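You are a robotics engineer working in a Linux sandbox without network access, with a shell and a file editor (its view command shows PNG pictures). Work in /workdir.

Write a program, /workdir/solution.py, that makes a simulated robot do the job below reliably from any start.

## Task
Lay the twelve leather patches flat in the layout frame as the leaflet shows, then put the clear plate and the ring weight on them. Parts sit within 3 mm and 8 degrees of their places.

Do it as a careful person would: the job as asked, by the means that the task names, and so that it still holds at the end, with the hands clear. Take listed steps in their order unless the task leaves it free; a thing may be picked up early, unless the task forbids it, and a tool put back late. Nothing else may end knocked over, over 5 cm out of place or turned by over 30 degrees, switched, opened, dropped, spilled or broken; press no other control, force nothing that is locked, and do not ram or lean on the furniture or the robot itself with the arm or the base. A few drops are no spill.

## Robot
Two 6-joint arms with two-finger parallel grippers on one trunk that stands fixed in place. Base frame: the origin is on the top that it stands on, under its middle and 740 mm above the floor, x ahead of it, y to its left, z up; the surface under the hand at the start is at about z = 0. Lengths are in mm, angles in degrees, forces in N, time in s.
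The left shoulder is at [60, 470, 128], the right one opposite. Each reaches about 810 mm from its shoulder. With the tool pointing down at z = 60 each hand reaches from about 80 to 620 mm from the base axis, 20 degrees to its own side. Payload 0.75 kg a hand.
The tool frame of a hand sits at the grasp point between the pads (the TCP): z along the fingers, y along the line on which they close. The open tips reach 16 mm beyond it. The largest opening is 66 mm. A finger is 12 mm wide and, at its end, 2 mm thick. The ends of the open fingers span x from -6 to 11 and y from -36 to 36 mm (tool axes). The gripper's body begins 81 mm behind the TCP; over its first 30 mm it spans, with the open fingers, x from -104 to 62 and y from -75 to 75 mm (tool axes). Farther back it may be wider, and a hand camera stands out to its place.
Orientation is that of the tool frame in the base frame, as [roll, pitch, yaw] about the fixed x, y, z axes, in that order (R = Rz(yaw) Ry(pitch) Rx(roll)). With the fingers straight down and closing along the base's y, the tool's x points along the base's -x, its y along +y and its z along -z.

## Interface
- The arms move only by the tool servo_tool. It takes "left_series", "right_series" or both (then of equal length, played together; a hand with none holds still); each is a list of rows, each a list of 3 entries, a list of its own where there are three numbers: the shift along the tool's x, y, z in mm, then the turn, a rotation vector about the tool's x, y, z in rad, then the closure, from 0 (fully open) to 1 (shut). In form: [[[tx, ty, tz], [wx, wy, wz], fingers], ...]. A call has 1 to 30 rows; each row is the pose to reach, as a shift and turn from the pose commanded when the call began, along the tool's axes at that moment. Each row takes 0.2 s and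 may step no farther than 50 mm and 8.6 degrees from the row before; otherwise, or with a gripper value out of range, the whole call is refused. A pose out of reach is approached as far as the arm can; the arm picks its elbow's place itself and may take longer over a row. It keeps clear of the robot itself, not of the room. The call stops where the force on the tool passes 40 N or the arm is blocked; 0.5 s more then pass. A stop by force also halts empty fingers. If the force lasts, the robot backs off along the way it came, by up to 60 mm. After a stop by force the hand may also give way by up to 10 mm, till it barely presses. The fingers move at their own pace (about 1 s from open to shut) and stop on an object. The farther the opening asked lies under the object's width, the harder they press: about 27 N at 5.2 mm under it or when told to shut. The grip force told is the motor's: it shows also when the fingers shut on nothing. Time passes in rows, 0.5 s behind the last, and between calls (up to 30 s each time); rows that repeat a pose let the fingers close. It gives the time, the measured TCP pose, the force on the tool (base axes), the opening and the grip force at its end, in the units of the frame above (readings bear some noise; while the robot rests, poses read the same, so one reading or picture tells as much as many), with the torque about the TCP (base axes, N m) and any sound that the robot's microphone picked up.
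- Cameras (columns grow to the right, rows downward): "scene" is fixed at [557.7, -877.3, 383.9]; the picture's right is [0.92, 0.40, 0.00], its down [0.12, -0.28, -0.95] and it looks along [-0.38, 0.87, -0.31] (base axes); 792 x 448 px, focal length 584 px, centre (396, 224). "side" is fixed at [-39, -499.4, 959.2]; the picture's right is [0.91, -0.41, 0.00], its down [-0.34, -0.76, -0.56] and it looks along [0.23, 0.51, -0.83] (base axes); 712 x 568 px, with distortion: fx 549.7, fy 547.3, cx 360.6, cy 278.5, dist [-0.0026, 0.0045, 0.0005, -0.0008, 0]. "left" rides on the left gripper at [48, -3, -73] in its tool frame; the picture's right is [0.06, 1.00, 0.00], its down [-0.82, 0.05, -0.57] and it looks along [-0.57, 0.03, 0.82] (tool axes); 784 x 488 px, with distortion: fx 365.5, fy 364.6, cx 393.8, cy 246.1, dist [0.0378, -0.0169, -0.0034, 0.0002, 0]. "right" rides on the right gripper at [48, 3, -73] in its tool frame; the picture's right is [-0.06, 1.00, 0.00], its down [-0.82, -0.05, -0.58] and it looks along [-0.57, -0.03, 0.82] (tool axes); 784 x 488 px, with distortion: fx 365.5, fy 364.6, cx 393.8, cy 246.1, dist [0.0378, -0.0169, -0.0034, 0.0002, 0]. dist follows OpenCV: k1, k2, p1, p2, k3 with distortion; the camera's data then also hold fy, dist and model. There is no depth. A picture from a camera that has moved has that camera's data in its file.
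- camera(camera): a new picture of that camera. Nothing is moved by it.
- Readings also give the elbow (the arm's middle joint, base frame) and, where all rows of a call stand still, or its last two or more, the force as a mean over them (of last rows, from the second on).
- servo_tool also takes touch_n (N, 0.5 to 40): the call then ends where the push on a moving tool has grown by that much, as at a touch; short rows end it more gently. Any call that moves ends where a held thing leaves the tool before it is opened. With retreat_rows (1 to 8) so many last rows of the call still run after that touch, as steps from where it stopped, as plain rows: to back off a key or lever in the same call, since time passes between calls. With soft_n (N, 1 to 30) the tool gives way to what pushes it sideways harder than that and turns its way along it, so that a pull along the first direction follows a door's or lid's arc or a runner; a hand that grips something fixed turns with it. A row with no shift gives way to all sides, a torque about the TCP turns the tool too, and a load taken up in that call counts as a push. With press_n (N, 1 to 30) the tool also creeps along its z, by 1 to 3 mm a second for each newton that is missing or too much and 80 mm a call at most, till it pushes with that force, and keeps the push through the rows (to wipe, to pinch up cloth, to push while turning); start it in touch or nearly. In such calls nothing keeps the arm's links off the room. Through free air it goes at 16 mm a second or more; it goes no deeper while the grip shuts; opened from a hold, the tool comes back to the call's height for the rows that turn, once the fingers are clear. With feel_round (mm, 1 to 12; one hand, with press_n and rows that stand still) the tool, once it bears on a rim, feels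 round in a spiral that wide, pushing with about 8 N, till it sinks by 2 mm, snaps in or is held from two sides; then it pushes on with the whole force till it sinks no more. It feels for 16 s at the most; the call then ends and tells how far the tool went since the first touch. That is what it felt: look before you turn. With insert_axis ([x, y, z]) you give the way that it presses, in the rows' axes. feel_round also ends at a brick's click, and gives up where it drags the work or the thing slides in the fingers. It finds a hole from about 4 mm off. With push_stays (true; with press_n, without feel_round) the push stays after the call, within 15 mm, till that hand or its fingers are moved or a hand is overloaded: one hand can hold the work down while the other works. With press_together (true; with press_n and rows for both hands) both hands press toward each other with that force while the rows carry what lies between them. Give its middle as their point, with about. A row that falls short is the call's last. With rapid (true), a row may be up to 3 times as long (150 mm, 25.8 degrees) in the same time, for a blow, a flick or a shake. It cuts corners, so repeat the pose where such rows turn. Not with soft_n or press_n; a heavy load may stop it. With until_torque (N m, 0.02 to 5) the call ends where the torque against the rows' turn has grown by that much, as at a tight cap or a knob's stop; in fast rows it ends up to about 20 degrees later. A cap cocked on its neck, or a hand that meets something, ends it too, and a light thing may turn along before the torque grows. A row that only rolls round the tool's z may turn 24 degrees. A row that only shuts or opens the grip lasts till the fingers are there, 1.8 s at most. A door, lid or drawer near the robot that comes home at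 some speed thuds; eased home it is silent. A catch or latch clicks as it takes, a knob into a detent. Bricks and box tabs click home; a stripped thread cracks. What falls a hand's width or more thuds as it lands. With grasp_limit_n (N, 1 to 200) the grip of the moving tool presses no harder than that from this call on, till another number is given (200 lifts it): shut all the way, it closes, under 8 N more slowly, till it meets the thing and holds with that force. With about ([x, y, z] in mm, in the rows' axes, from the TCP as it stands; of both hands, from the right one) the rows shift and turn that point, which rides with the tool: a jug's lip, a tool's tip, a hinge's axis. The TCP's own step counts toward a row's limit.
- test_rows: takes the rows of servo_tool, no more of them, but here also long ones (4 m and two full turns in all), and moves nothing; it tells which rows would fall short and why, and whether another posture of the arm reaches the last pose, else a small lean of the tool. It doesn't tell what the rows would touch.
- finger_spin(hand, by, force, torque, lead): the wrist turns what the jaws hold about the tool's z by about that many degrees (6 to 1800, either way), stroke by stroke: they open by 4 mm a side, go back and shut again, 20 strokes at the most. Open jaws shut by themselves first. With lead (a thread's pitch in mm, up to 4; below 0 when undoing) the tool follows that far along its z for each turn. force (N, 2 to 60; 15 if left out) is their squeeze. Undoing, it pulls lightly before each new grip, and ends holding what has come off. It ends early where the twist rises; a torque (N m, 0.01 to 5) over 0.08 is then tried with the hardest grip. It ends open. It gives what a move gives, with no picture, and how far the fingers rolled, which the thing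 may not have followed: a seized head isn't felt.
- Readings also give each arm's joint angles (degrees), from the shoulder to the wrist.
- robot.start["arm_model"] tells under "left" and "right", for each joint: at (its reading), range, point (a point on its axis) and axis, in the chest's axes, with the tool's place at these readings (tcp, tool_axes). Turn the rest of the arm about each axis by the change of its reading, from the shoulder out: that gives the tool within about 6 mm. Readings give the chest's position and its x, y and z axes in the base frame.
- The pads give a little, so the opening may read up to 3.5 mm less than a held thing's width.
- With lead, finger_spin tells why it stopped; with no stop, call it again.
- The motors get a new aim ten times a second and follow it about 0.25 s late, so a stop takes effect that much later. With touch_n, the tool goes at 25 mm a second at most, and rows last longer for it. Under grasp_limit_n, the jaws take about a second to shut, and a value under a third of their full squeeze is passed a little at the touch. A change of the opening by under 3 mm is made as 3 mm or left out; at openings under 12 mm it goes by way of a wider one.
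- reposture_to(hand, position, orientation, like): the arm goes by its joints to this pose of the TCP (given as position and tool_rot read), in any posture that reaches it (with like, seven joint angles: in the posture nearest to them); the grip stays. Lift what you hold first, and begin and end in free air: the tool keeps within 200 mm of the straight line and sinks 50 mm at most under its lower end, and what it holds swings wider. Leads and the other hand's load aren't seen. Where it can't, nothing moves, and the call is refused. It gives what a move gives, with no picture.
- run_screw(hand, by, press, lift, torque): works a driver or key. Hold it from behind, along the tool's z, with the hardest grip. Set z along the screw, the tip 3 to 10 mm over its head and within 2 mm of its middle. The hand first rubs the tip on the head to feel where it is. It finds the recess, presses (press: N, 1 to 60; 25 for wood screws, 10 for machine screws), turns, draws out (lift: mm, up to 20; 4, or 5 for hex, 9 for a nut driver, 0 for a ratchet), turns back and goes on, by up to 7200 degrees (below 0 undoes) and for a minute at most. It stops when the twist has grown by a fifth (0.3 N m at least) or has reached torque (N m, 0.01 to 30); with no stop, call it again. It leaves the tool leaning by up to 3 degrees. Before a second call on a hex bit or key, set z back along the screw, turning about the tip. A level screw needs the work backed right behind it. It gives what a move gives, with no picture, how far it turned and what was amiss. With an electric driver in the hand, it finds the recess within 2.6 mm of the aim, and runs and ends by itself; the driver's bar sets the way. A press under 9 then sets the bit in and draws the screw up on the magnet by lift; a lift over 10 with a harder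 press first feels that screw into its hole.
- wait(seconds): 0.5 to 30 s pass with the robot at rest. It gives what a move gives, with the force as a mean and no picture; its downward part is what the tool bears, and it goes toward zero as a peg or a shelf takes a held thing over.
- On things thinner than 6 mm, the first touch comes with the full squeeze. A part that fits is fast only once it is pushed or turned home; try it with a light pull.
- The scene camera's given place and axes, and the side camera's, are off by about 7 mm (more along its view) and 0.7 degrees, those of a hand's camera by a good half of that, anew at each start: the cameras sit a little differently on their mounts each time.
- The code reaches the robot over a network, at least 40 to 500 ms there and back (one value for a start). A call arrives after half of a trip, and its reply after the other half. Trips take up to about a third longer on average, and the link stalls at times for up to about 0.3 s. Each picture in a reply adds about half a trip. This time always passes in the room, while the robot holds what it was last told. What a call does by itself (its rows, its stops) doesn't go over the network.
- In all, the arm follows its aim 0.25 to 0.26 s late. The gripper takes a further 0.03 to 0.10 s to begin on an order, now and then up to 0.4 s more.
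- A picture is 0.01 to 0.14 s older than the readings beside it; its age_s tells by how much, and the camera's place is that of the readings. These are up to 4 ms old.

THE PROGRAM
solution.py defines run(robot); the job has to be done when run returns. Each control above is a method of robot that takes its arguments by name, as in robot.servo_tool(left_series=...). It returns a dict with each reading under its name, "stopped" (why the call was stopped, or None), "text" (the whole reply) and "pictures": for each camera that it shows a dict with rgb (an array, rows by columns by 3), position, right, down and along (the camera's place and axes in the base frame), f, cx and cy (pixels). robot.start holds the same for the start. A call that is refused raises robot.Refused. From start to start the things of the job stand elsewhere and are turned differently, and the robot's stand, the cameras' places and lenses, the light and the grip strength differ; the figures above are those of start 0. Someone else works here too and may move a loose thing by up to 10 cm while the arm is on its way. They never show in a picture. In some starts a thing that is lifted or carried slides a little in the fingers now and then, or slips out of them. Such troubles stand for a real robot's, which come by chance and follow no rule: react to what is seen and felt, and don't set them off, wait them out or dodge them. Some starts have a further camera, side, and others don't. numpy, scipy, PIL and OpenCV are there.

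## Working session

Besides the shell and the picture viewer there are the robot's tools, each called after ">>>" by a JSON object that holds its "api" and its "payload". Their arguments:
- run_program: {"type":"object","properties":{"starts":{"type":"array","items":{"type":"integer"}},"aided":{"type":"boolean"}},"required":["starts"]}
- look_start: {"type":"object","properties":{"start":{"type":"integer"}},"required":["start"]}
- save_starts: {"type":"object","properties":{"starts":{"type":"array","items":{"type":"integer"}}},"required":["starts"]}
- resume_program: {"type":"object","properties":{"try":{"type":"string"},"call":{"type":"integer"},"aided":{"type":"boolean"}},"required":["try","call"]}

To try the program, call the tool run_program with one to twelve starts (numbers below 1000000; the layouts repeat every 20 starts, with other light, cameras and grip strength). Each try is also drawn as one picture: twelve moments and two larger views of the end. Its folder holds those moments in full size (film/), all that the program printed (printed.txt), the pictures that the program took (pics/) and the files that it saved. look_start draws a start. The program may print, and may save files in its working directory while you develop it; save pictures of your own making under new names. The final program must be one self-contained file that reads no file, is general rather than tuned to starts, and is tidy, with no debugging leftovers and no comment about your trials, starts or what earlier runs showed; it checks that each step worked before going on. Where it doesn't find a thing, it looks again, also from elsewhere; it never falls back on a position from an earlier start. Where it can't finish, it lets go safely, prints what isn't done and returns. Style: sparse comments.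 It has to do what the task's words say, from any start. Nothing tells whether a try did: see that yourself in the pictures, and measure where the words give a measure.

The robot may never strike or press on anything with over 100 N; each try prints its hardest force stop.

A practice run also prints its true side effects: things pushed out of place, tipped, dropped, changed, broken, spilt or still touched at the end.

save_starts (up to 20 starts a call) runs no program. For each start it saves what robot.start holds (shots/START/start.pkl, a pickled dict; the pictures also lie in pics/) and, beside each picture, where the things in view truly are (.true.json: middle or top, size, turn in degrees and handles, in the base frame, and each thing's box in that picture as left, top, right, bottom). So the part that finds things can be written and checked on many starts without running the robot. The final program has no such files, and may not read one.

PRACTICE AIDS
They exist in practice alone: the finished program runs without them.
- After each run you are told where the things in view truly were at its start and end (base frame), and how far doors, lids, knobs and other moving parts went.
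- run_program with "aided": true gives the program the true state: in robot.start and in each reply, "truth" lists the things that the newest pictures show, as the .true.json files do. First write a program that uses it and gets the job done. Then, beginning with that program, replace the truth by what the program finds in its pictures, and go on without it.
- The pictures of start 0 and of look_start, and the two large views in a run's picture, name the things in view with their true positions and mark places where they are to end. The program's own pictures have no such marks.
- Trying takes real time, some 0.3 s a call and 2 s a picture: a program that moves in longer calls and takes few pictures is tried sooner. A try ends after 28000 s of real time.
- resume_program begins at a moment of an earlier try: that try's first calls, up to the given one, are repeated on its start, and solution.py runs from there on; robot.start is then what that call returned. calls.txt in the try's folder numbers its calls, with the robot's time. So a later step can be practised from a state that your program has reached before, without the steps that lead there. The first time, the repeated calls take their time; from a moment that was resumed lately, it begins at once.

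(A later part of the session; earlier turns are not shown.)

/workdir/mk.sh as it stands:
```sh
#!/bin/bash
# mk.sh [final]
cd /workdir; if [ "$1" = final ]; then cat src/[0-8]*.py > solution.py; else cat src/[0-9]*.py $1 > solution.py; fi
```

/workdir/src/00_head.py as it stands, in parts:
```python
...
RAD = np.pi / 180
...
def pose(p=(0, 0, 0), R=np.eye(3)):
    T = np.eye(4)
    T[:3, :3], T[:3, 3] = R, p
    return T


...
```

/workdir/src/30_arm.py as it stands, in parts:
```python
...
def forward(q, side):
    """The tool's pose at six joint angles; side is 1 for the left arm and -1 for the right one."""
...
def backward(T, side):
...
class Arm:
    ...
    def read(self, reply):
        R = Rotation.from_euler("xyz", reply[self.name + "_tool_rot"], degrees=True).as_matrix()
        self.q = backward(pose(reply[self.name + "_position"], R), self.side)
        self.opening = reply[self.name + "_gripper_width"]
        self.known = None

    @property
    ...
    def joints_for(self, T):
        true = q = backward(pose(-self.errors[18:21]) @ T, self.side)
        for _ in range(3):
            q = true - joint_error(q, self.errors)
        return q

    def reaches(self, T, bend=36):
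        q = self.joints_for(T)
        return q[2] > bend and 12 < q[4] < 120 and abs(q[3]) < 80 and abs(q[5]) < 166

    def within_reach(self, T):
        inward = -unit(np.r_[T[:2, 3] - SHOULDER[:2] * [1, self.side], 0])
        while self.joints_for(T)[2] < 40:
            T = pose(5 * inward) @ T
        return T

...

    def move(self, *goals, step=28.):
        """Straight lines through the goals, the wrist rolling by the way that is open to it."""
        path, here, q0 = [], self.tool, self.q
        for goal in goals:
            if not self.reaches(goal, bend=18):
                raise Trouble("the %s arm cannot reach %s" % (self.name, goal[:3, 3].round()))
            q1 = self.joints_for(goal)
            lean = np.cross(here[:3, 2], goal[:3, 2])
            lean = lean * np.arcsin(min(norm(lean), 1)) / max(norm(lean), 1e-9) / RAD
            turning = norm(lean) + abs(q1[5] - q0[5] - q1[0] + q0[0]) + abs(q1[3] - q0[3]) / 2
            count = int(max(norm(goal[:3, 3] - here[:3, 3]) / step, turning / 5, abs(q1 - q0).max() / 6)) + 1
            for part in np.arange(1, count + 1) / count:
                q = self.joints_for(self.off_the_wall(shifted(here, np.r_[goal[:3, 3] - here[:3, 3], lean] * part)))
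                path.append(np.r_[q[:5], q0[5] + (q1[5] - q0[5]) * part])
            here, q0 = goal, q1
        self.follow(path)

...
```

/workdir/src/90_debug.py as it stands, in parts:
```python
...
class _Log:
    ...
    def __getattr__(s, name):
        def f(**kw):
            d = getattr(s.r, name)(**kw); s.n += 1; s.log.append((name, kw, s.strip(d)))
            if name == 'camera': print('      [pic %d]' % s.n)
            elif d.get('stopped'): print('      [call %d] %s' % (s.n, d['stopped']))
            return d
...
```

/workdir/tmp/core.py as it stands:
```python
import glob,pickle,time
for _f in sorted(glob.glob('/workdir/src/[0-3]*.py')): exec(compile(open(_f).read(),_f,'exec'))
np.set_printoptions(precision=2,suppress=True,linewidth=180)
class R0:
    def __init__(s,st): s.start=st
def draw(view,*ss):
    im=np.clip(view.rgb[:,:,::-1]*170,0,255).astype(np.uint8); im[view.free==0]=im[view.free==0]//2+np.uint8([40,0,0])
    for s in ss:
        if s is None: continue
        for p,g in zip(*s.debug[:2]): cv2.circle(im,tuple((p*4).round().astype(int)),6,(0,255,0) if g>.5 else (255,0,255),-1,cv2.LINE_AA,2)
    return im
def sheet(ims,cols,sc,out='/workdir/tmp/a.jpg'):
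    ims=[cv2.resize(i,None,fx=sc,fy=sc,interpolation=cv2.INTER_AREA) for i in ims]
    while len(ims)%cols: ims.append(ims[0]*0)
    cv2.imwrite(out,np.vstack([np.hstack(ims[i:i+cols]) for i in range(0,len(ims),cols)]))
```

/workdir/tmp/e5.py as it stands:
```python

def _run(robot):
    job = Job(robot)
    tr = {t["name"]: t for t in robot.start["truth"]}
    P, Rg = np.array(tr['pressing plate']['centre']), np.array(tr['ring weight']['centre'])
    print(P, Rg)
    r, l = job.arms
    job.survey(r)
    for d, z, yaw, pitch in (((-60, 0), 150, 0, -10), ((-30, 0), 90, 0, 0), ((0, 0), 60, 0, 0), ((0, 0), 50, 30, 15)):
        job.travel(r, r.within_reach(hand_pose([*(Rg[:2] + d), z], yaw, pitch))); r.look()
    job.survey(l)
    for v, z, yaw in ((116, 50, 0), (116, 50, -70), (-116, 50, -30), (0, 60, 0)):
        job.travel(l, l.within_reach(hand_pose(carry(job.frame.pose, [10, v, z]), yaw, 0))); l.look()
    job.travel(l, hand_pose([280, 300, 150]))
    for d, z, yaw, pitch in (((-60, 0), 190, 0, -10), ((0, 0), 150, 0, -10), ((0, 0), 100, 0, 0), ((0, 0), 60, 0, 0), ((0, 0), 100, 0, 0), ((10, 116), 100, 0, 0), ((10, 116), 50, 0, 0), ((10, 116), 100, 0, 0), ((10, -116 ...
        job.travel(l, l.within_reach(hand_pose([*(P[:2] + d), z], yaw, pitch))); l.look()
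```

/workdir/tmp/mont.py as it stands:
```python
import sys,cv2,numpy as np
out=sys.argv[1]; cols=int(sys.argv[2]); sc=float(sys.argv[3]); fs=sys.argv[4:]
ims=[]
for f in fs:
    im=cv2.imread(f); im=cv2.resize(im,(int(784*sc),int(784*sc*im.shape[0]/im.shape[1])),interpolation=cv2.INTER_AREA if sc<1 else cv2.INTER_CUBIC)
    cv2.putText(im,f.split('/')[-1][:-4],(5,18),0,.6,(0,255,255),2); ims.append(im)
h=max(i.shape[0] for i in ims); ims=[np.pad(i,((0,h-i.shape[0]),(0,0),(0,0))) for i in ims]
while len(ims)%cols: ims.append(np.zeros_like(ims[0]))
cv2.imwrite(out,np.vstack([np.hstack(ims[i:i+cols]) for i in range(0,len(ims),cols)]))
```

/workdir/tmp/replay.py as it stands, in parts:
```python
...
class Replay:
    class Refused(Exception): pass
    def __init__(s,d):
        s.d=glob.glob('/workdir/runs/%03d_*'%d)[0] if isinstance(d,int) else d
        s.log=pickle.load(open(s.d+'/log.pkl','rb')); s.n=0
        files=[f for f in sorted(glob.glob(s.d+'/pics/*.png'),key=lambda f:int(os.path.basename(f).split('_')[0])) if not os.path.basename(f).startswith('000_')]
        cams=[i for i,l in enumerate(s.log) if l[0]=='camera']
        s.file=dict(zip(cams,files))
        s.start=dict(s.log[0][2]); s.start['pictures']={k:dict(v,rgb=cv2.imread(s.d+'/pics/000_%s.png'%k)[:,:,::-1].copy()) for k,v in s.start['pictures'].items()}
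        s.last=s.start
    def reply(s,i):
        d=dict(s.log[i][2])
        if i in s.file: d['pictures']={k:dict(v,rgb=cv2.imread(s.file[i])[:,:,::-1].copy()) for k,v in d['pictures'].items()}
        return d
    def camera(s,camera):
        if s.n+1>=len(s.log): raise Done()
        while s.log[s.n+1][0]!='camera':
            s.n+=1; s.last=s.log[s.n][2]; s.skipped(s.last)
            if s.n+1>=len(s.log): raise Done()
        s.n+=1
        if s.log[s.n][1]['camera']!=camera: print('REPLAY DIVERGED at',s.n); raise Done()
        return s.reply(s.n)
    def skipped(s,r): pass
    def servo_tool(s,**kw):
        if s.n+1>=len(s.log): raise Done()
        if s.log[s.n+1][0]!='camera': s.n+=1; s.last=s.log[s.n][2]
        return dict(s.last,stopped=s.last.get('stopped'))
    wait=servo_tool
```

>>> {"api": "run_program", "payload": {"starts": [4], "aided": true}}

```text
start 4: the program ran to its end; ended at 12 s after 7 calls; force stops 0; side effects: none; picture: runs/012_start4/film.png
truly, at the start (base frame, mm): layout frame middle [285.0, 71.0, 19.0], turned -91.0 degrees; leather patch middle [236.0, -257.0, 19.0], turned -83.0 degrees; leather patch middle [247.0, 263.0, 19.0], turned -102.0 degrees; leather patch middle [307.0, -259.0, 19.0], turned -86.0 degrees; leather patch middle [325.0, 351.0, 19.0], turned -96.0 degrees; leather patch middle [308.0, -171.0, 19.0], turned -77.0 degrees; leather patch middle [245.0, 437.0, 19.0], turned -99.0 degrees; leather patch middle [310.0, -343.0, 19.0], turned -87.0 degrees; leather patch middle [324.0, 267.0, 19.0], turned -79.0 degrees; leather patch middle [321.0, 438.0, 19.0], turned -104.0 degrees; leather patch middle [236.0, -172.0, 19.0], turned -84.0 degrees; leather patch middle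 [231.0, -343.0, 19.0], turned -95.0 degrees; leather patch middle [244.0, 353.0, 19.0], turned -80.0 degrees; pressing plate middle [447.0, 352.0, 51.0], turned -90.0 degrees; ring weight middle [478.0, -227.0, 25.0], turned -35.0 degrees; patch board middle [365.0, 352.0, 11.0], turned -90.0 degrees
truly, at the end (base frame, mm): layout frame middle [285.0, 71.0, 19.0], turned -91.0 degrees; leather patch middle [236.0, -257.0, 19.0], turned -83.0 degrees; leather patch middle [247.0, 263.0, 19.0], turned -102.0 degrees; leather patch middle [307.0, -259.0, 19.0], turned -86.0 degrees; leather patch middle [325.0, 351.0, 19.0], turned -96.0 degrees; leather patch middle [308.0, -171.0, 19.0], turned -77.0 degrees; leather patch middle [245.0, 437.0, 19.0], turned -99.0 degrees; leather patch middle [310.0, -343.0, 19.0], turned -87.0 degrees; leather patch middle [324.0, 267.0, 19.0], turned -79.0 degrees; leather patch middle [321.0, 438.0, 19.0], turned -104.0 degrees; leather patch middle [236.0, -172.0, 19.0], turned -84.0 degrees; leather patch middle [231.0, -343.0, 19.0], turned -95.0 degrees; leather patch middle [244.0, 353.0, 19.0], turned -80.0 degrees; pressing plate middle [447.0, 352.0, 51.0], turned -90.0 degrees; ring weight middle [478.0, -227.0, 25.0], turned -35.0 degrees; patch board middle [351.0, -259.0, 9.0], turned -91.0 degrees
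[447. 352.  51.] [ 478. -227.   25.]
      [pic 2]
      [pic 4]
      [pic 6]
      [call 7] stopped in row 18 (right hand): the arm was blocked; the commanded pose is now the measured one
Traceback (most recent call last):
  File "solution.py", line 927, in run
    try: _run(L)
         ~~~~^^^
  File "solution.py", line 937, in _run
    job.survey(r)
    ~~~~~~~~~~^^^
  File "solution.py", line 795, in survey
    self.travel(arm, hand_pose([x, 310 * arm.side, 150], 0, -10))
    ~~~~~~~~~~~^^^^^^^^^^^^^^^^^^^^^^^^^^^^^^^^^^^^^^^^^^^^^^^^^^
  File "solution.py", line 774, in travel
    arm.move(*([low[0]] if tips_of(here)[2] < CARRY_Z - 5 else []), low[1], *([goal] if tips_of(goal)[2] < CARRY_Z else []))
    ~~~~~~~~^^^^^^^^^^^^^^^^^^^^^^^^^^^^^^^^^^^^^^^^^^^^^^^^^^^^^^^^^^^^^^^^^^^^^^^^^^^^^^^^^^^^^^^^^^^^^^^^^^^^^^^^^^^^^^^^
  File "solution.py", line 653, in move
    self.follow(path)
    ~~~~~~~~~~~^^^^^^
  File "solution.py", line 635, in follow
    raise Trouble("%s arm: %s" % (self.name, stopped))
<run_path>.Trouble: right arm: stopped in row 18 (right hand): the arm was blocked; the commanded pose is now the measured one
```

```bash
cd /workdir && cat > tmp/t6.py <<'E'
exec(open('/workdir/tmp/core.py').read()); exec(open('/workdir/tmp/replay.py').read())
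import sys
R=Replay(int(sys.argv[1]))
for i in range(int(sys.argv[2]),int(sys.argv[3])+1):
    if i>=len(R.log): break
    n,kw,r=R.log[i]
    if n!='servo_tool': print(i,n); continue
    h='left' if 'left_series' in kw else 'right'; sd=1 if h=='left' else -1
    Rm=Rotation.from_euler('xyz',r[h+'_tool_rot'],degrees=True).as_matrix()
    q=backward(pose(r[h+'_position'],Rm),sd)
    rows=kw[h+'_series']
    print(i,h[0],len(rows),np.array(rows[-1][0]).round(1),(np.array(rows[-1][1])/RAD).round(1),'| pos',np.array(r[h+'_position']),'q',q.round(1),'F',np.array(r[h+'_contact_force']),r[h+'_gripper_width'],r['stopped'] or '')
E
python3 tmp/t6.py 12 1 7; python3 tmp/t6.py 9 1 9; ls runs/012_start4/film
```

```text
1 r 5 [  4.9 -11.3  51.6] [-1.5 14.4 -0.1] | pos [288.4   0.4 185.4] q [ 59.5  49.8  20.2  13.6 117.6  64.2] F [2.5 5.6 3.5] 65.9 
2 camera
3 r 5 [-11.7  51.8  76.4] [ -0.1 -14.3  -1.7] | pos [282.1  51.1 112. ] q [ 66.4  56.2  21.1   1.6 105.2  65.3] F [1.3 0.9 2.3] 65.9 
4 camera
5 r 11 [ -5.8 -81.7 -37. ] [ -1.7  -3.  -45.1] | pos [300.4   2.9 136.4] q [ 62.9  54.3  20.7   0.5 115.8  20.9] F [-0.2  0.9 -1.4] 65.9 
6 camera
7 r 18 [ 230.1 -155.3  -56. ] [-2.5  9.6 49.5] | pos [ 439.5 -109.2  174.5] q [ 39.6  50.9  20.2  11.8 117.7  45. ] F [-3.5 -2.9 -2.6] 65.9 stopped in row 18 (right hand): the arm was blocked; the commanded pose is now the measured one
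1 r 5 [  4.9 -11.3  51.6] [-1.5 14.4 -0.1] | pos [284.7  -8.1 160.6] q [ 59.2  41.1  41.4  13.1 105.3  61.8] F [5.  9.3 1.7] 65.9 
2 camera
3 r 5 [-12.7  52.1  96.7] [  2.4 -12.6   0.6] | pos [273.7  43.5  84.4] q [67.  48.3 41.5  1.3 92.4 67.3] F [-2.9 -8.7 -0.8] 65.9 
4 camera
5 r 10 [-13.2 -81.8 -32.9] [ -2.6  -1.7 -45.3] | pos [286.3 -35.6 100.9] q [61.7 29.  72.6  1.9 78.8 16.6] F [3.1 7.  0. ] 65.9 
6 camera
7 r 13 [ 228.2 -160.3  -60.7] [-3.5  9.4 49.5] | pos [ 239.8 -308.7  165.1] q [ 35.2 -15.8 119.7   8.2  84.   37.5] F [3.1 2.6 0. ] 65.9 
8 camera
9 r 3 [-83.7   2.2 -11.5] [1.2 0.6 1.4] | pos [ 319.3 -317.   163.8] q [ 26.2  -3.3 107.1   6.6  85.9  30.6] F [-3.9 -2.3 -0.7] 65.9 
00_0s.png
01_0s.png
02_0s.png
03_7s.png
04_7s.png
05_7s.png
06_7s.png
07_7s.png
08_7s.png
09_12s.png
10_12s.png
11_12s.png
```

View /workdir/runs/012_start4/film.png

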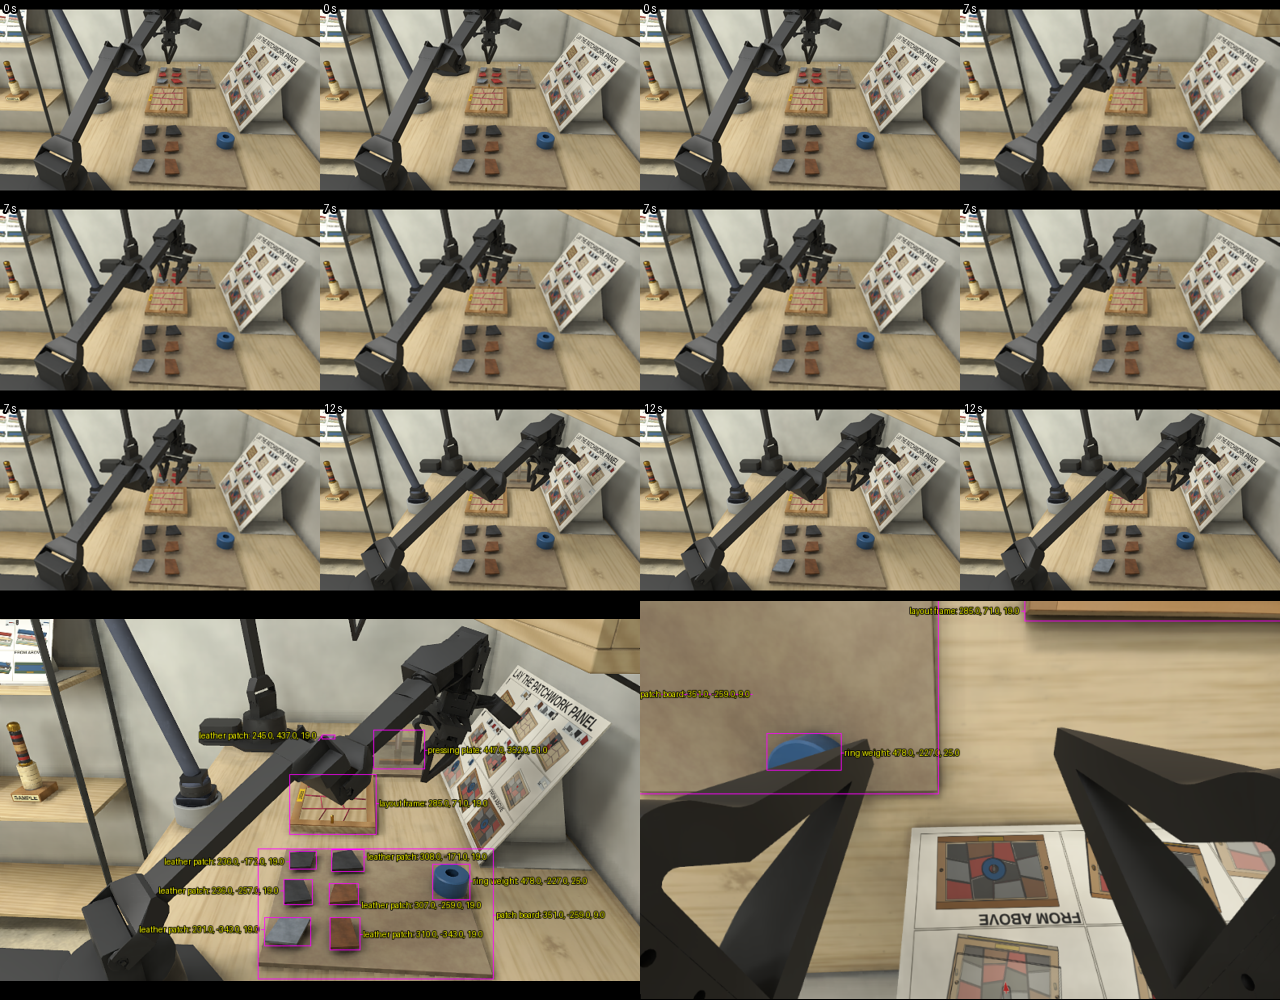

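```bash
cd /workdir && cat > tmp/t7.py <<'E'
exec(open('/workdir/tmp/core.py').read()); exec(open('/workdir/tmp/replay.py').read())
for k in (9,11,12):
    R=Replay(k)
    for i in range(0,8):
        if i<len(R.log) and R.log[i][0]!='camera':
            r=R.log[i][2]; print(k,i,r['t'],r['right_joint angles'],r['right_position'],r['right_tool_rot'],r['right_elbow'])
    for row in R.log[1][1]['right_series']: print('   ',np.array(row[0]),np.array(row[1])/RAD)
E
python3 tmp/t7.py
```

```text
9 0 0.0 [64.1, 49.4, 0.0, 11.2, 0.0, 119.9, 64.0] [290.1, 3.5, 224.8] [-179.5, -0.2, -180.0] [176.0, -230.1, 278.1]
9 1 2.1 [59.2, 41.2, 0.0, 41.4, 13.1, 105.3, 61.8] [284.7, -8.1, 160.6] [-179.5, -15.0, 179.9] [184.0, -261.8, 315.0]
9 3 4.3 [67.0, 48.3, 0.0, 41.5, 1.3, 92.3, 67.2] [273.7, 43.5, 84.4] [-178.5, -2.0, 179.7] [162.9, -226.9, 283.2]
9 5 7.0 [61.7, 29.0, 0.0, 72.7, 1.9, 78.8, 16.5] [286.3, -35.6, 100.9] [178.4, -1.0, -135.2] [153.9, -296.1, 361.2]
9 7 10.4 [35.1, -15.8, 0.0, 119.7, 8.2, 84.1, 37.4] [239.8, -308.7, 165.1] [178.5, -11.2, 176.4] [39.9, -484.2, 433.2]
    [ 0.87 -3.96  3.36] [-1.05  2.59 -0.56]
    [ 1.9  -5.83 15.43] [-1.18  5.53 -0.75]
    [ 2.9  -7.68 27.49] [-1.3   8.47 -0.7 ]
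    [ 3.89 -9.52 39.53] [-1.4  11.42 -0.49]
    [  4.87 -11.35  51.57] [-1.47 14.36 -0.13]
11 0 0.0 [64.1, 49.4, 0.0, 11.2, 0.0, 119.9, 64.0] [290.1, 3.5, 224.8] [-179.5, -0.2, -180.0] [176.0, -230.1, 278.1]
11 1 2.0 [59.5, 58.9, 0.0, 1.9, 15.1, 126.6, 66.9] [288.4, 0.4, 185.4] [-179.3, -14.6, -179.2] [206.0, -221.8, 232.0]
11 3 4.2 [66.6, 66.1, 0.0, 1.4, 1.1, 114.9, 65.7] [281.8, 51.9, 110.3] [-178.2, -1.9, -178.7] [177.9, -195.9, 195.2]
    [ 0.87 -3.96  3.36] [-1.05  2.59 -0.56]
    [ 1.9  -5.83 15.43] [-1.18  5.53 -0.75]
    [ 2.9  -7.68 27.49] [-1.3   8.47 -0.7 ]
    [ 3.89 -9.52 39.53] [-1.4  11.42 -0.49]
    [  4.87 -11.35  51.57] [-1.47 14.36 -0.13]
12 0 0.0 [64.1, 49.4, 0.0, 11.2, 0.0, 119.9, 64.0] [290.1, 3.5, 224.8] [-179.5, -0.2, -180.0] [176.0, -230.1, 278.1]
12 1 2.0 [59.5, 58.9, 0.0, 1.9, 15.1, 126.6, 66.9] [288.4, 0.4, 185.4] [-179.3, -14.6, -179.2] [206.0, -221.8, 232.0]
12 3 4.2 [66.4, 65.9, 0.0, 1.4, 1.7, 115.1, 65.6] [282.1, 51.1, 112.0] [-178.4, -2.4, -178.6] [178.9, -196.9, 196.2]
12 5 7.1 [62.9, 63.8, 0.0, 1.6, 0.6, 125.6, 20.9] [300.4, 2.9, 136.4] [-176.6, -10.3, -138.1] [194.9, -207.1, 207.2]
12 7 11.9 [39.6, 59.9, 0.0, 2.1, 13.1, 126.6, 47.3] [439.5, -109.2, 174.5] [177.9, -13.8, 179.5] [282.9, -286.2, 227.2]
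    [ 0.87 -3.96  3.36] [-1.05  2.59 -0.56]
    [ 1.9  -5.83 15.43] [-1.18  5.53 -0.75]
    [ 2.9  -7.68 27.49] [-1.3   8.47 -0.7 ]
    [ 3.89 -9.52 39.53] [-1.4  11.42 -0.49]
    [  4.87 -11.35  51.57] [-1.47 14.36 -0.13]
```

```bash
cd /workdir && python3 - <<'E'
import pickle
for i in range(20):
    s=pickle.load(open(f'shots/{i}/start.pkl','rb'))
    print(i,s['left_position'],s['left_joint angles'],'|',s['right_position'],s['right_joint angles'])
print([(j['range']) for j in s['arm_model']['right']['joints']] if 'joints' in s['arm_model']['right'] else s['arm_model']['right'])
E
```

```text
0 [306.6, 390.4, 316.7] [17.8, -16.4, 0.0, 90.2, 0.1, 106.7, 17.8] | [299.2, -470.0, 205.3] [0.1, -22.2, 0.0, 116.6, -0.1, 86.1, -0.2]
1 [284.3, 307.6, 358.1] [35.9, -10.2, 0.0, 75.7, 0.0, 114.9, 35.8] | [290.0, 3.4, 225.6] [64.1, 48.0, 0.0, 14.0, 0.1, 118.4, 64.0]
2 [376.5, 416.8, 306.2] [9.5, -5.2, 0.0, 81.0, 0.1, 104.8, 9.4] | [395.9, -469.4, 204.5] [0.1, -3.8, 0.0, 99.0, 0.1, 85.4, -0.2]
3 [339.8, 477.7, 344.8] [-1.6, -10.7, 0.0, 79.0, 0.0, 112.2, -1.6] | [395.9, -470.2, 204.4] [0.0, -3.9, 0.0, 99.1, -0.1, 85.4, 0.1]
4 [324.0, 347.9, 327.7] [24.9, -9.8, 0.0, 81.7, 0.0, 108.7, 24.7] | [290.1, 3.5, 224.8] [64.1, 49.4, 0.0, 11.2, 0.0, 119.9, 64.0]
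5 [325.4, 469.9, 309.8] [-0.1, -15.5, 0.0, 90.7, 0.0, 105.4, -0.2] | [395.9, -469.4, 204.8] [0.1, -3.9, 0.0, 99.0, 0.1, 85.4, 0.1]
6 [328.1, 382.6, 333.1] [18.1, -11.1, 0.0, 81.8, 0.0, 109.8, 18.0] | [299.3, -470.2, 205.8] [0.0, -22.3, 0.0, 116.6, -0.1, 86.0, 0.1]
7 [274.5, 351.1, 283.2] [29.0, -20.4, 0.0, 100.2, 0.0, 100.6, 29.0] | [395.7, -470.6, 204.4] [0.0, -3.9, 0.0, 99.1, -0.1, 85.4, 0.1]
8 [314.0, 485.0, 271.6] [-3.3, -18.9, 0.0, 101.2, -0.1, 98.3, -3.3] | [290.2, 0.5, 225.0] [63.9, 44.9, 0.0, 20.3, 0.1, 115.5, 63.8]
9 [285.4, 388.8, 276.4] [19.8, -21.6, 0.0, 102.5, 0.1, 99.5, 19.6] | [289.7, 2.4, 224.1] [64.1, 46.7, 0.0, 16.8, 0.0, 117.2, 64.0]
10 [286.6, 426.9, 355.3] [10.7, -19.0, 0.0, 84.6, 0.1, 114.8, 10.6] | [395.9, -470.1, 204.3] [0.0, -3.8, 0.0, 99.1, -0.1, 85.5, -0.2]
11 [345.0, 431.5, 273.9] [7.7, -12.7, 0.0, 95.1, 0.0, 98.2, 7.6] | [290.8, 2.2, 228.1] [64.0, 47.7, 0.0, 14.1, 0.0, 118.4, 63.9]
12 [370.6, 339.2, 255.1] [22.9, -3.7, 0.0, 89.2, -0.1, 95.2, 22.7] | [288.7, -18.6, 224.8] [63.1, 35.3, 0.0, 38.0, 0.1, 107.6, 62.9]
13 [275.7, 428.9, 341.2] [10.9, -22.0, 0.0, 90.0, -0.1, 112.5, 10.7] | [290.2, 0.2, 224.2] [63.9, 44.7, 0.0, 20.8, 0.2, 115.3, 63.8]
14 [312.6, 441.4, 322.7] [6.5, -17.0, 0.0, 89.5, 0.0, 107.9, 6.5] | [395.7, -469.5, 204.5] [0.1, -3.9, 0.0, 99.1, 0.0, 85.5, -0.1]
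15 [274.2, 316.6, 340.8] [35.7, -14.1, 0.0, 83.2, -0.1, 111.4, 35.5] | [395.7, -470.0, 204.7] [0.1, -3.9, 0.0, 99.1, -0.2, 85.4, 0.1]
16 [305.8, 373.4, 251.7] [21.5, -17.7, 0.0, 104.0, 0.0, 94.0, 21.4] | [289.8, 2.7, 224.2] [64.1, 47.4, 0.0, 15.4, 0.0, 117.9, 64.0]
17 [366.8, 410.4, 249.1] [11.1, -8.5, 0.0, 95.5, -0.1, 93.5, 11.0] | [395.8, -470.1, 204.8] [0.0, -3.9, 0.0, 99.1, -0.1, 85.5, -0.1]
18 [303.2, 289.0, 272.6] [36.7, -9.9, 0.0, 92.5, -0.1, 97.8, 36.6] | [395.6, -470.3, 204.3] [0.0, -3.9, 0.0, 99.1, -0.1, 85.4, -0.2]
19 [347.1, 360.4, 299.8] [20.9, -8.1, 0.0, 85.3, 0.0, 103.4, 20.8] | [395.9, -470.3, 204.3] [0.0, -3.9, 0.0, 99.1, -0.1, 85.4, -0.2]
{'at': [0.03, -3.86, 0.0, 99.06, -0.11, 85.44, -0.2], 'range': [[-175.0, 175.0], [-104.0, 70.0], [0.0, 0.0], [2.0, 178.0], [-175.0, 175.0], [-105.0, 126.0], [-175.0, 175.0]], 'point': [[60.0, -470.0, -48.0], [60.0, -470.0, 0.0], [60.0, -470.0, 0.0], [99.2, -470.0, 303.4], [298.4, -469.9, 285.3], [398.0, -469.8, 276.2], [396.8, -470.0, 171.5]], 'axis': [[0.0, 0.0, 1.0], [-0.0005, 1.0, 0.0], [0.0, 0.0, 0.0], [-0.0005, 1.0, 0.0], [0.9959, 0.0005, -0.0906], [-0.0007, 1.0, -0.0019], [-0.0112, -0.0019, -0.9999]], 'slides': [False, False, False, False, False, False, False], 'tcp': [395.8, -470.2, 76.5], 'tool_axes': [[-0.9999, -0.0033, 0.0104], [-0.0033, 1.0, -0.0019], [-0.0104, -0.0019, -0.9999]]}
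```

```bash
cd /workdir && python3 - <<'E'
s=open('src/30_arm.py').read()
s=s.replace('''        self.opening = reply[self.name + "_gripper_width"]
''','''        self.opening = reply[self.name + "_gripper_width"]
        self.stretched = reply[self.name + "_joint angles"][3] < 23
''')
s=s.replace('''    def move(self, *goals, step=28.):
        """Straight lines through the goals, the wrist rolling by the way that is open to it."""
''','''    def fold(self):
        """Bend a stretched arm by its joints, as a straight move might bend the elbow the wrong way."""
        q = self.joints_for(self.within_reach(self.tool))
        goal = forward(q, self.side)
        angles = Rotation.from_matrix(goal[:3, :3]).as_euler("xyz", degrees=True)
        self.read(self.robot.reposture_to(hand=self.name, position=goal[:3, 3].tolist(), orientation=angles.tolist(),
                                          like=np.insert(q, 2, 0).tolist()))
        self.aim, self.lag = q, np.zeros(6)

    def move(self, *goals, step=28.):
        """Straight lines through the goals, the wrist rolling by the way that is open to it."""
        if self.stretched:
            self.fold()
''')
s=s.replace("self.reaches(goal, bend=18)","self.reaches(goal, bend=27)")
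open('src/30_arm.py','w').write(s)
s=open('src/90_debug.py').read()
s=s.replace("            elif d.get('stopped')","            elif name != 'servo_tool': print('      [call %d] %s %s' % (s.n, name, d['text'][:300]))\n            elif d.get('stopped')")
open('src/90_debug.py','w').write(s)
E
sed -i 's/    wait=servo_tool/    wait=reposture_to=servo_tool/' tmp/replay.py
./mk.sh tmp/e5.py
```

```text
(no output)
```

>>> {"api": "run_program", "payload": {"starts": [4], "aided": true}}

```text
start 4: the program ran to its end; ended at 76 s after 63 calls; force stops 0; side effects: none; picture: runs/013_start4/film.png
truly, at the start (base frame, mm): layout frame middle [285.0, 71.0, 19.0], turned -91.0 degrees; leather patch middle [236.0, -257.0, 19.0], turned -83.0 degrees; leather patch middle [247.0, 263.0, 19.0], turned -102.0 degrees; leather patch middle [307.0, -259.0, 19.0], turned -86.0 degrees; leather patch middle [325.0, 351.0, 19.0], turned -96.0 degrees; leather patch middle [308.0, -171.0, 19.0], turned -77.0 degrees; leather patch middle [245.0, 437.0, 19.0], turned -99.0 degrees; leather patch middle [310.0, -343.0, 19.0], turned -87.0 degrees; leather patch middle [324.0, 267.0, 19.0], turned -79.0 degrees; leather patch middle [321.0, 438.0, 19.0], turned -104.0 degrees; leather patch middle [236.0, -172.0, 19.0], turned -84.0 degrees; leather patch middle [231.0, -343.0, 19.0], turned -95.0 degrees; leather patch middle [244.0, 353.0, 19.0], turned -80.0 degrees; pressing plate middle [447.0, 352.0, 51.0], turned -90.0 degrees; ring weight middle [478.0, -227.0, 25.0], turned -35.0 degrees; patch board middle [365.0, 352.0, 11.0], turned -90.0 degrees
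truly, at the end (base frame, mm): layout frame middle [285.0, 72.0, 19.0], turned -91.0 degrees; leather patch middle [236.0, -257.0, 19.0], turned -83.0 degrees; leather patch middle [247.0, 263.0, 19.0], turned -102.0 degrees; leather patch middle [307.0, -259.0, 19.0], turned -86.0 degrees; leather patch middle [325.0, 351.0, 19.0], turned -96.0 degrees; leather patch middle [308.0, -171.0, 19.0], turned -77.0 degrees; leather patch middle [245.0, 437.0, 19.0], turned -99.0 degrees; leather patch middle [310.0, -343.0, 19.0], turned -87.0 degrees; leather patch middle [324.0, 267.0, 19.0], turned -79.0 degrees; leather patch middle [321.0, 438.0, 19.0], turned -104.0 degrees; leather patch middle [236.0, -172.0, 19.0], turned -84.0 degrees; leather patch middle [231.0, -343.0, 19.0], turned -95.0 degrees; leather patch middle [244.0, 353.0, 19.0], turned -80.0 degrees; pressing plate middle [447.0, 352.0, 51.0], turned -90.0 degrees; ring weight middle [478.0, -227.0, 25.0], turned -35.0 degrees; patch board middle [351.0, -259.0, 9.0], turned -91.0 degrees
[447. 352.  51.] [ 478. -227.   25.]
      [call 1] reposture_to t: 1.9
left_position: [323.9, 347.9, 327.7]
left_tool_rot: [179.9, -0.5, 180.0]
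left_contact_force: [0.2, 1.1, -0.5]
left_ft_torque: [-0.02, -0.04, 0.04]
left_gripper_width: 65.9
left_gripper_force: 0.1
left_joint angles: [24.8, -9.8, 0.0, 81.7, 0.1, 108.7, 24.7]
left_elbow: [67.2, 467.0, 434.0]
rig
      [pic 3]
      [pic 5]
      [pic 7]
      [pic 9]
      [pic 11]
      [pic 13]
      [pic 15]
      [pic 17]
      [pic 19]
      [pic 22]
      [pic 24]
      [pic 26]
      [pic 28]
      [pic 30]
      [pic 32]
      [pic 34]
      [pic 36]
      [pic 38]
      [pic 41]
      [pic 43]
      [pic 45]
      [pic 47]
      [pic 49]
      [pic 51]
      [pic 53]
      [pic 55]
      [pic 57]
      [pic 59]
      [pic 61]
      [pic 63]
```

```bash
cd /workdir && F=($(ls runs/013_start4/pics/*.png | grep -v 000_)); python3 tmp/mont.py tmp/a.jpg 3 0.7 ${F[@]:5:4} ${F[@]:14:2} ${F[@]:18:4} ${F[@]:24:1} ${F[@]:27:1}; ls runs/013_start4/pics/*.png | grep -v 000_ | xargs -n1 basename | tr '\n' ' '; python3 tmp/t6.py 13 1 4
```

```text
003_right.png 006_right.png 008_right.png 011_right.png 013_right.png 016_right.png 018_right.png 020_right.png 023_right.png 027_left.png 029_left.png 032_left.png 034_left.png 037_left.png 039_left.png 042_left.png 044_left.png 047_left.png 050_left.png 053_left.png 055_left.png 057_left.png 059_left.png 062_left.png 064_left.png 066_left.png 068_left.png 071_left.png 073_left.png 076_left.png 1 reposture_to
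2 r 5 [-6.4 11.8 43.7] [-2.4 13.8 -0.3] | pos [284.1  -8.7 175.8] q [ 59.2  39.6  41.2  13.1 105.3  61.9] F [-0.9 -2.2  0.5] 65.9 
3 camera
4 r 5 [-12.   52.4  92.4] [  1.8 -12.6   0.5] | pos [274.6  44.5  84.3] q [66.8 48.3 41.6  1.5 91.9 67. ] F [-2.9 -5.7  0.3] 65.9 
```

View /workdir/tmp/a.jpg

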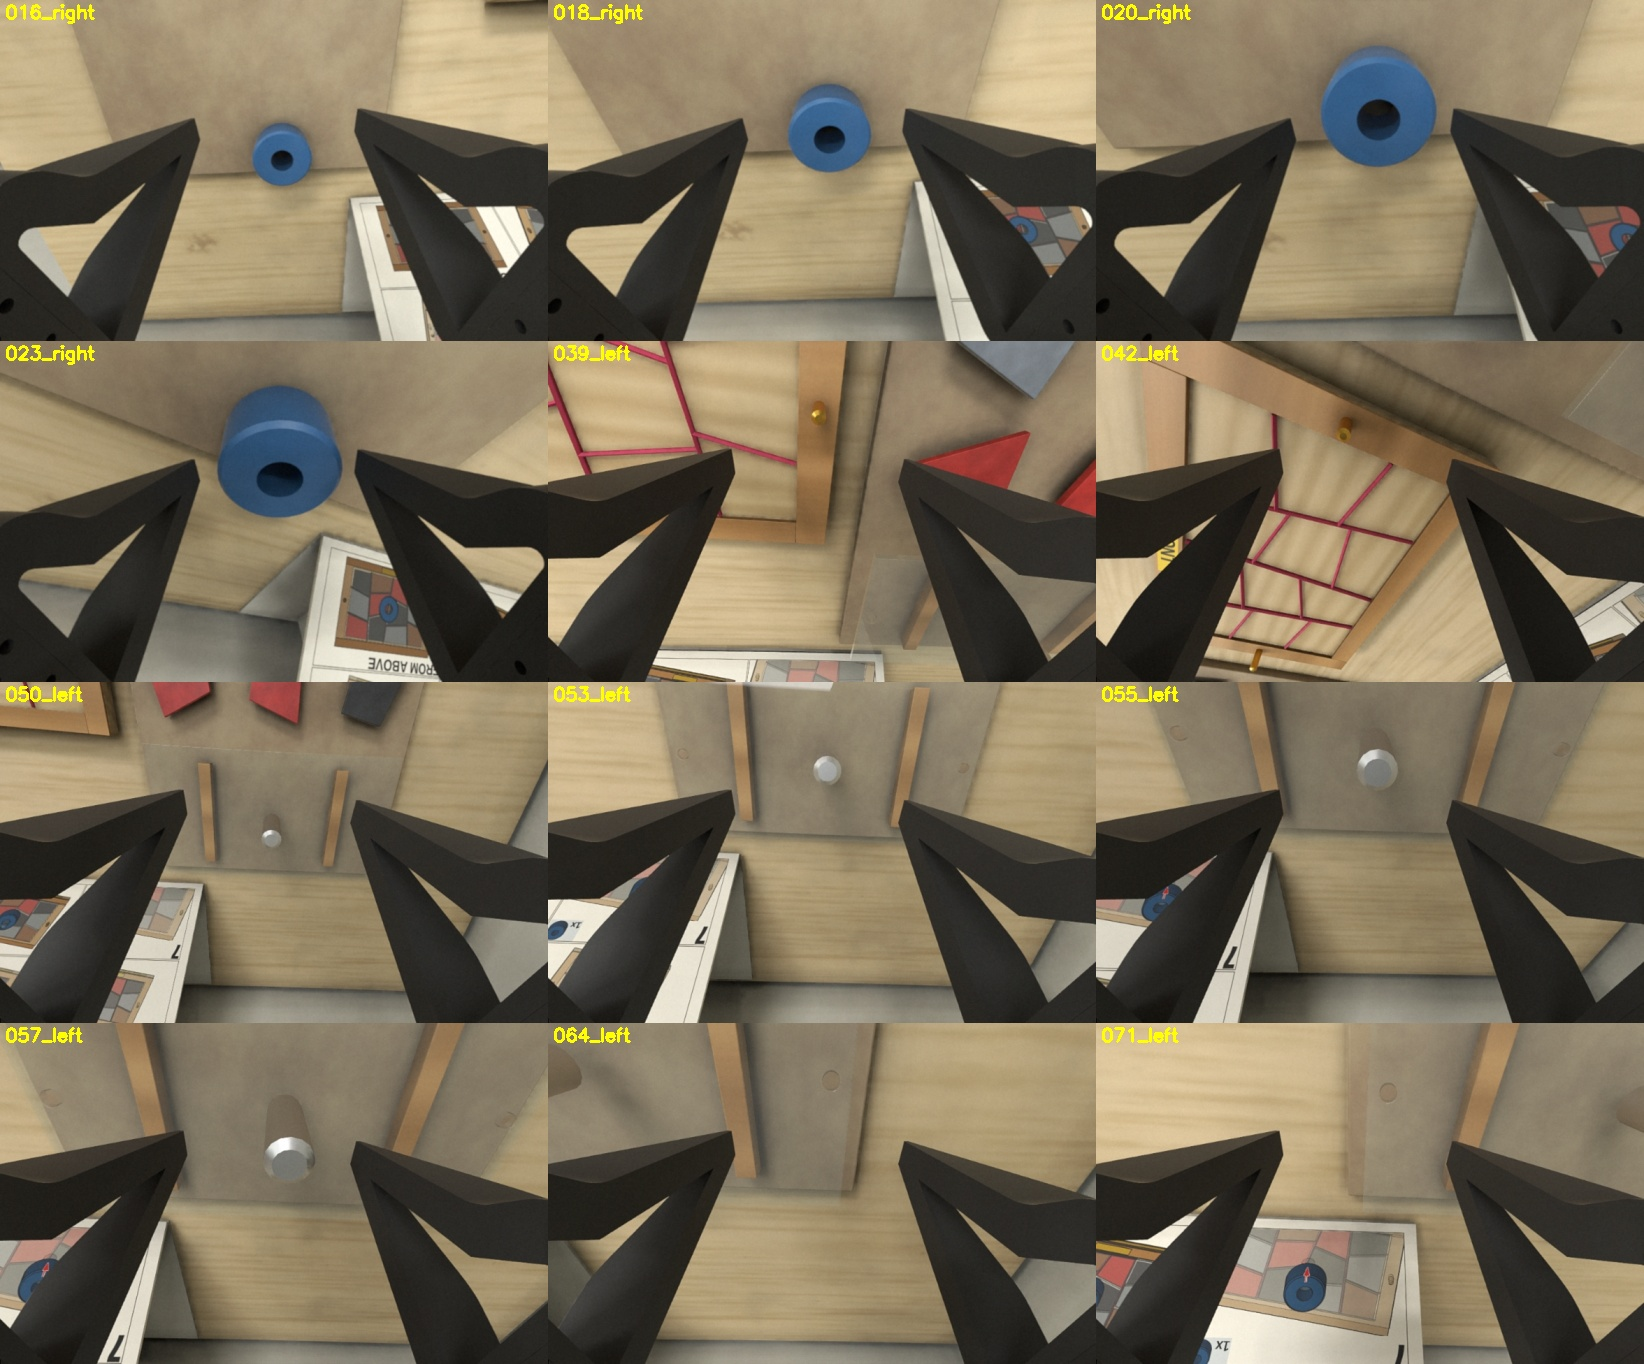

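```bash
cd /workdir && cat > tmp/enh.py <<'E'
import cv2,sys,numpy as np
ims=[]
for f in sys.argv[2:]:
    im=cv2.imread(f).astype(np.float32)[:int(sys.argv[1])]
    l=np.log(im+8); l=cv2.GaussianBlur(l,(0,0),.6)
    lum=l.mean(2,keepdims=True); ch=l-lum
    e=(lum-cv2.GaussianBlur(lum,(0,0),25)[...,None])*2.5+(ch-cv2.GaussianBlur(ch,(0,0),40))*8
    ims.append(cv2.resize(np.clip(128+e*128,0,255).astype(np.uint8),None,fx=2,fy=2,interpolation=cv2.INTER_CUBIC))
cv2.imwrite('/workdir/tmp/a.jpg',np.vstack(ims))
E
P=runs/013_start4/pics; python3 tmp/enh.py 280 $P/050_left.png $P/057_left.png $P/064_left.png
```

```text
(no output)
```

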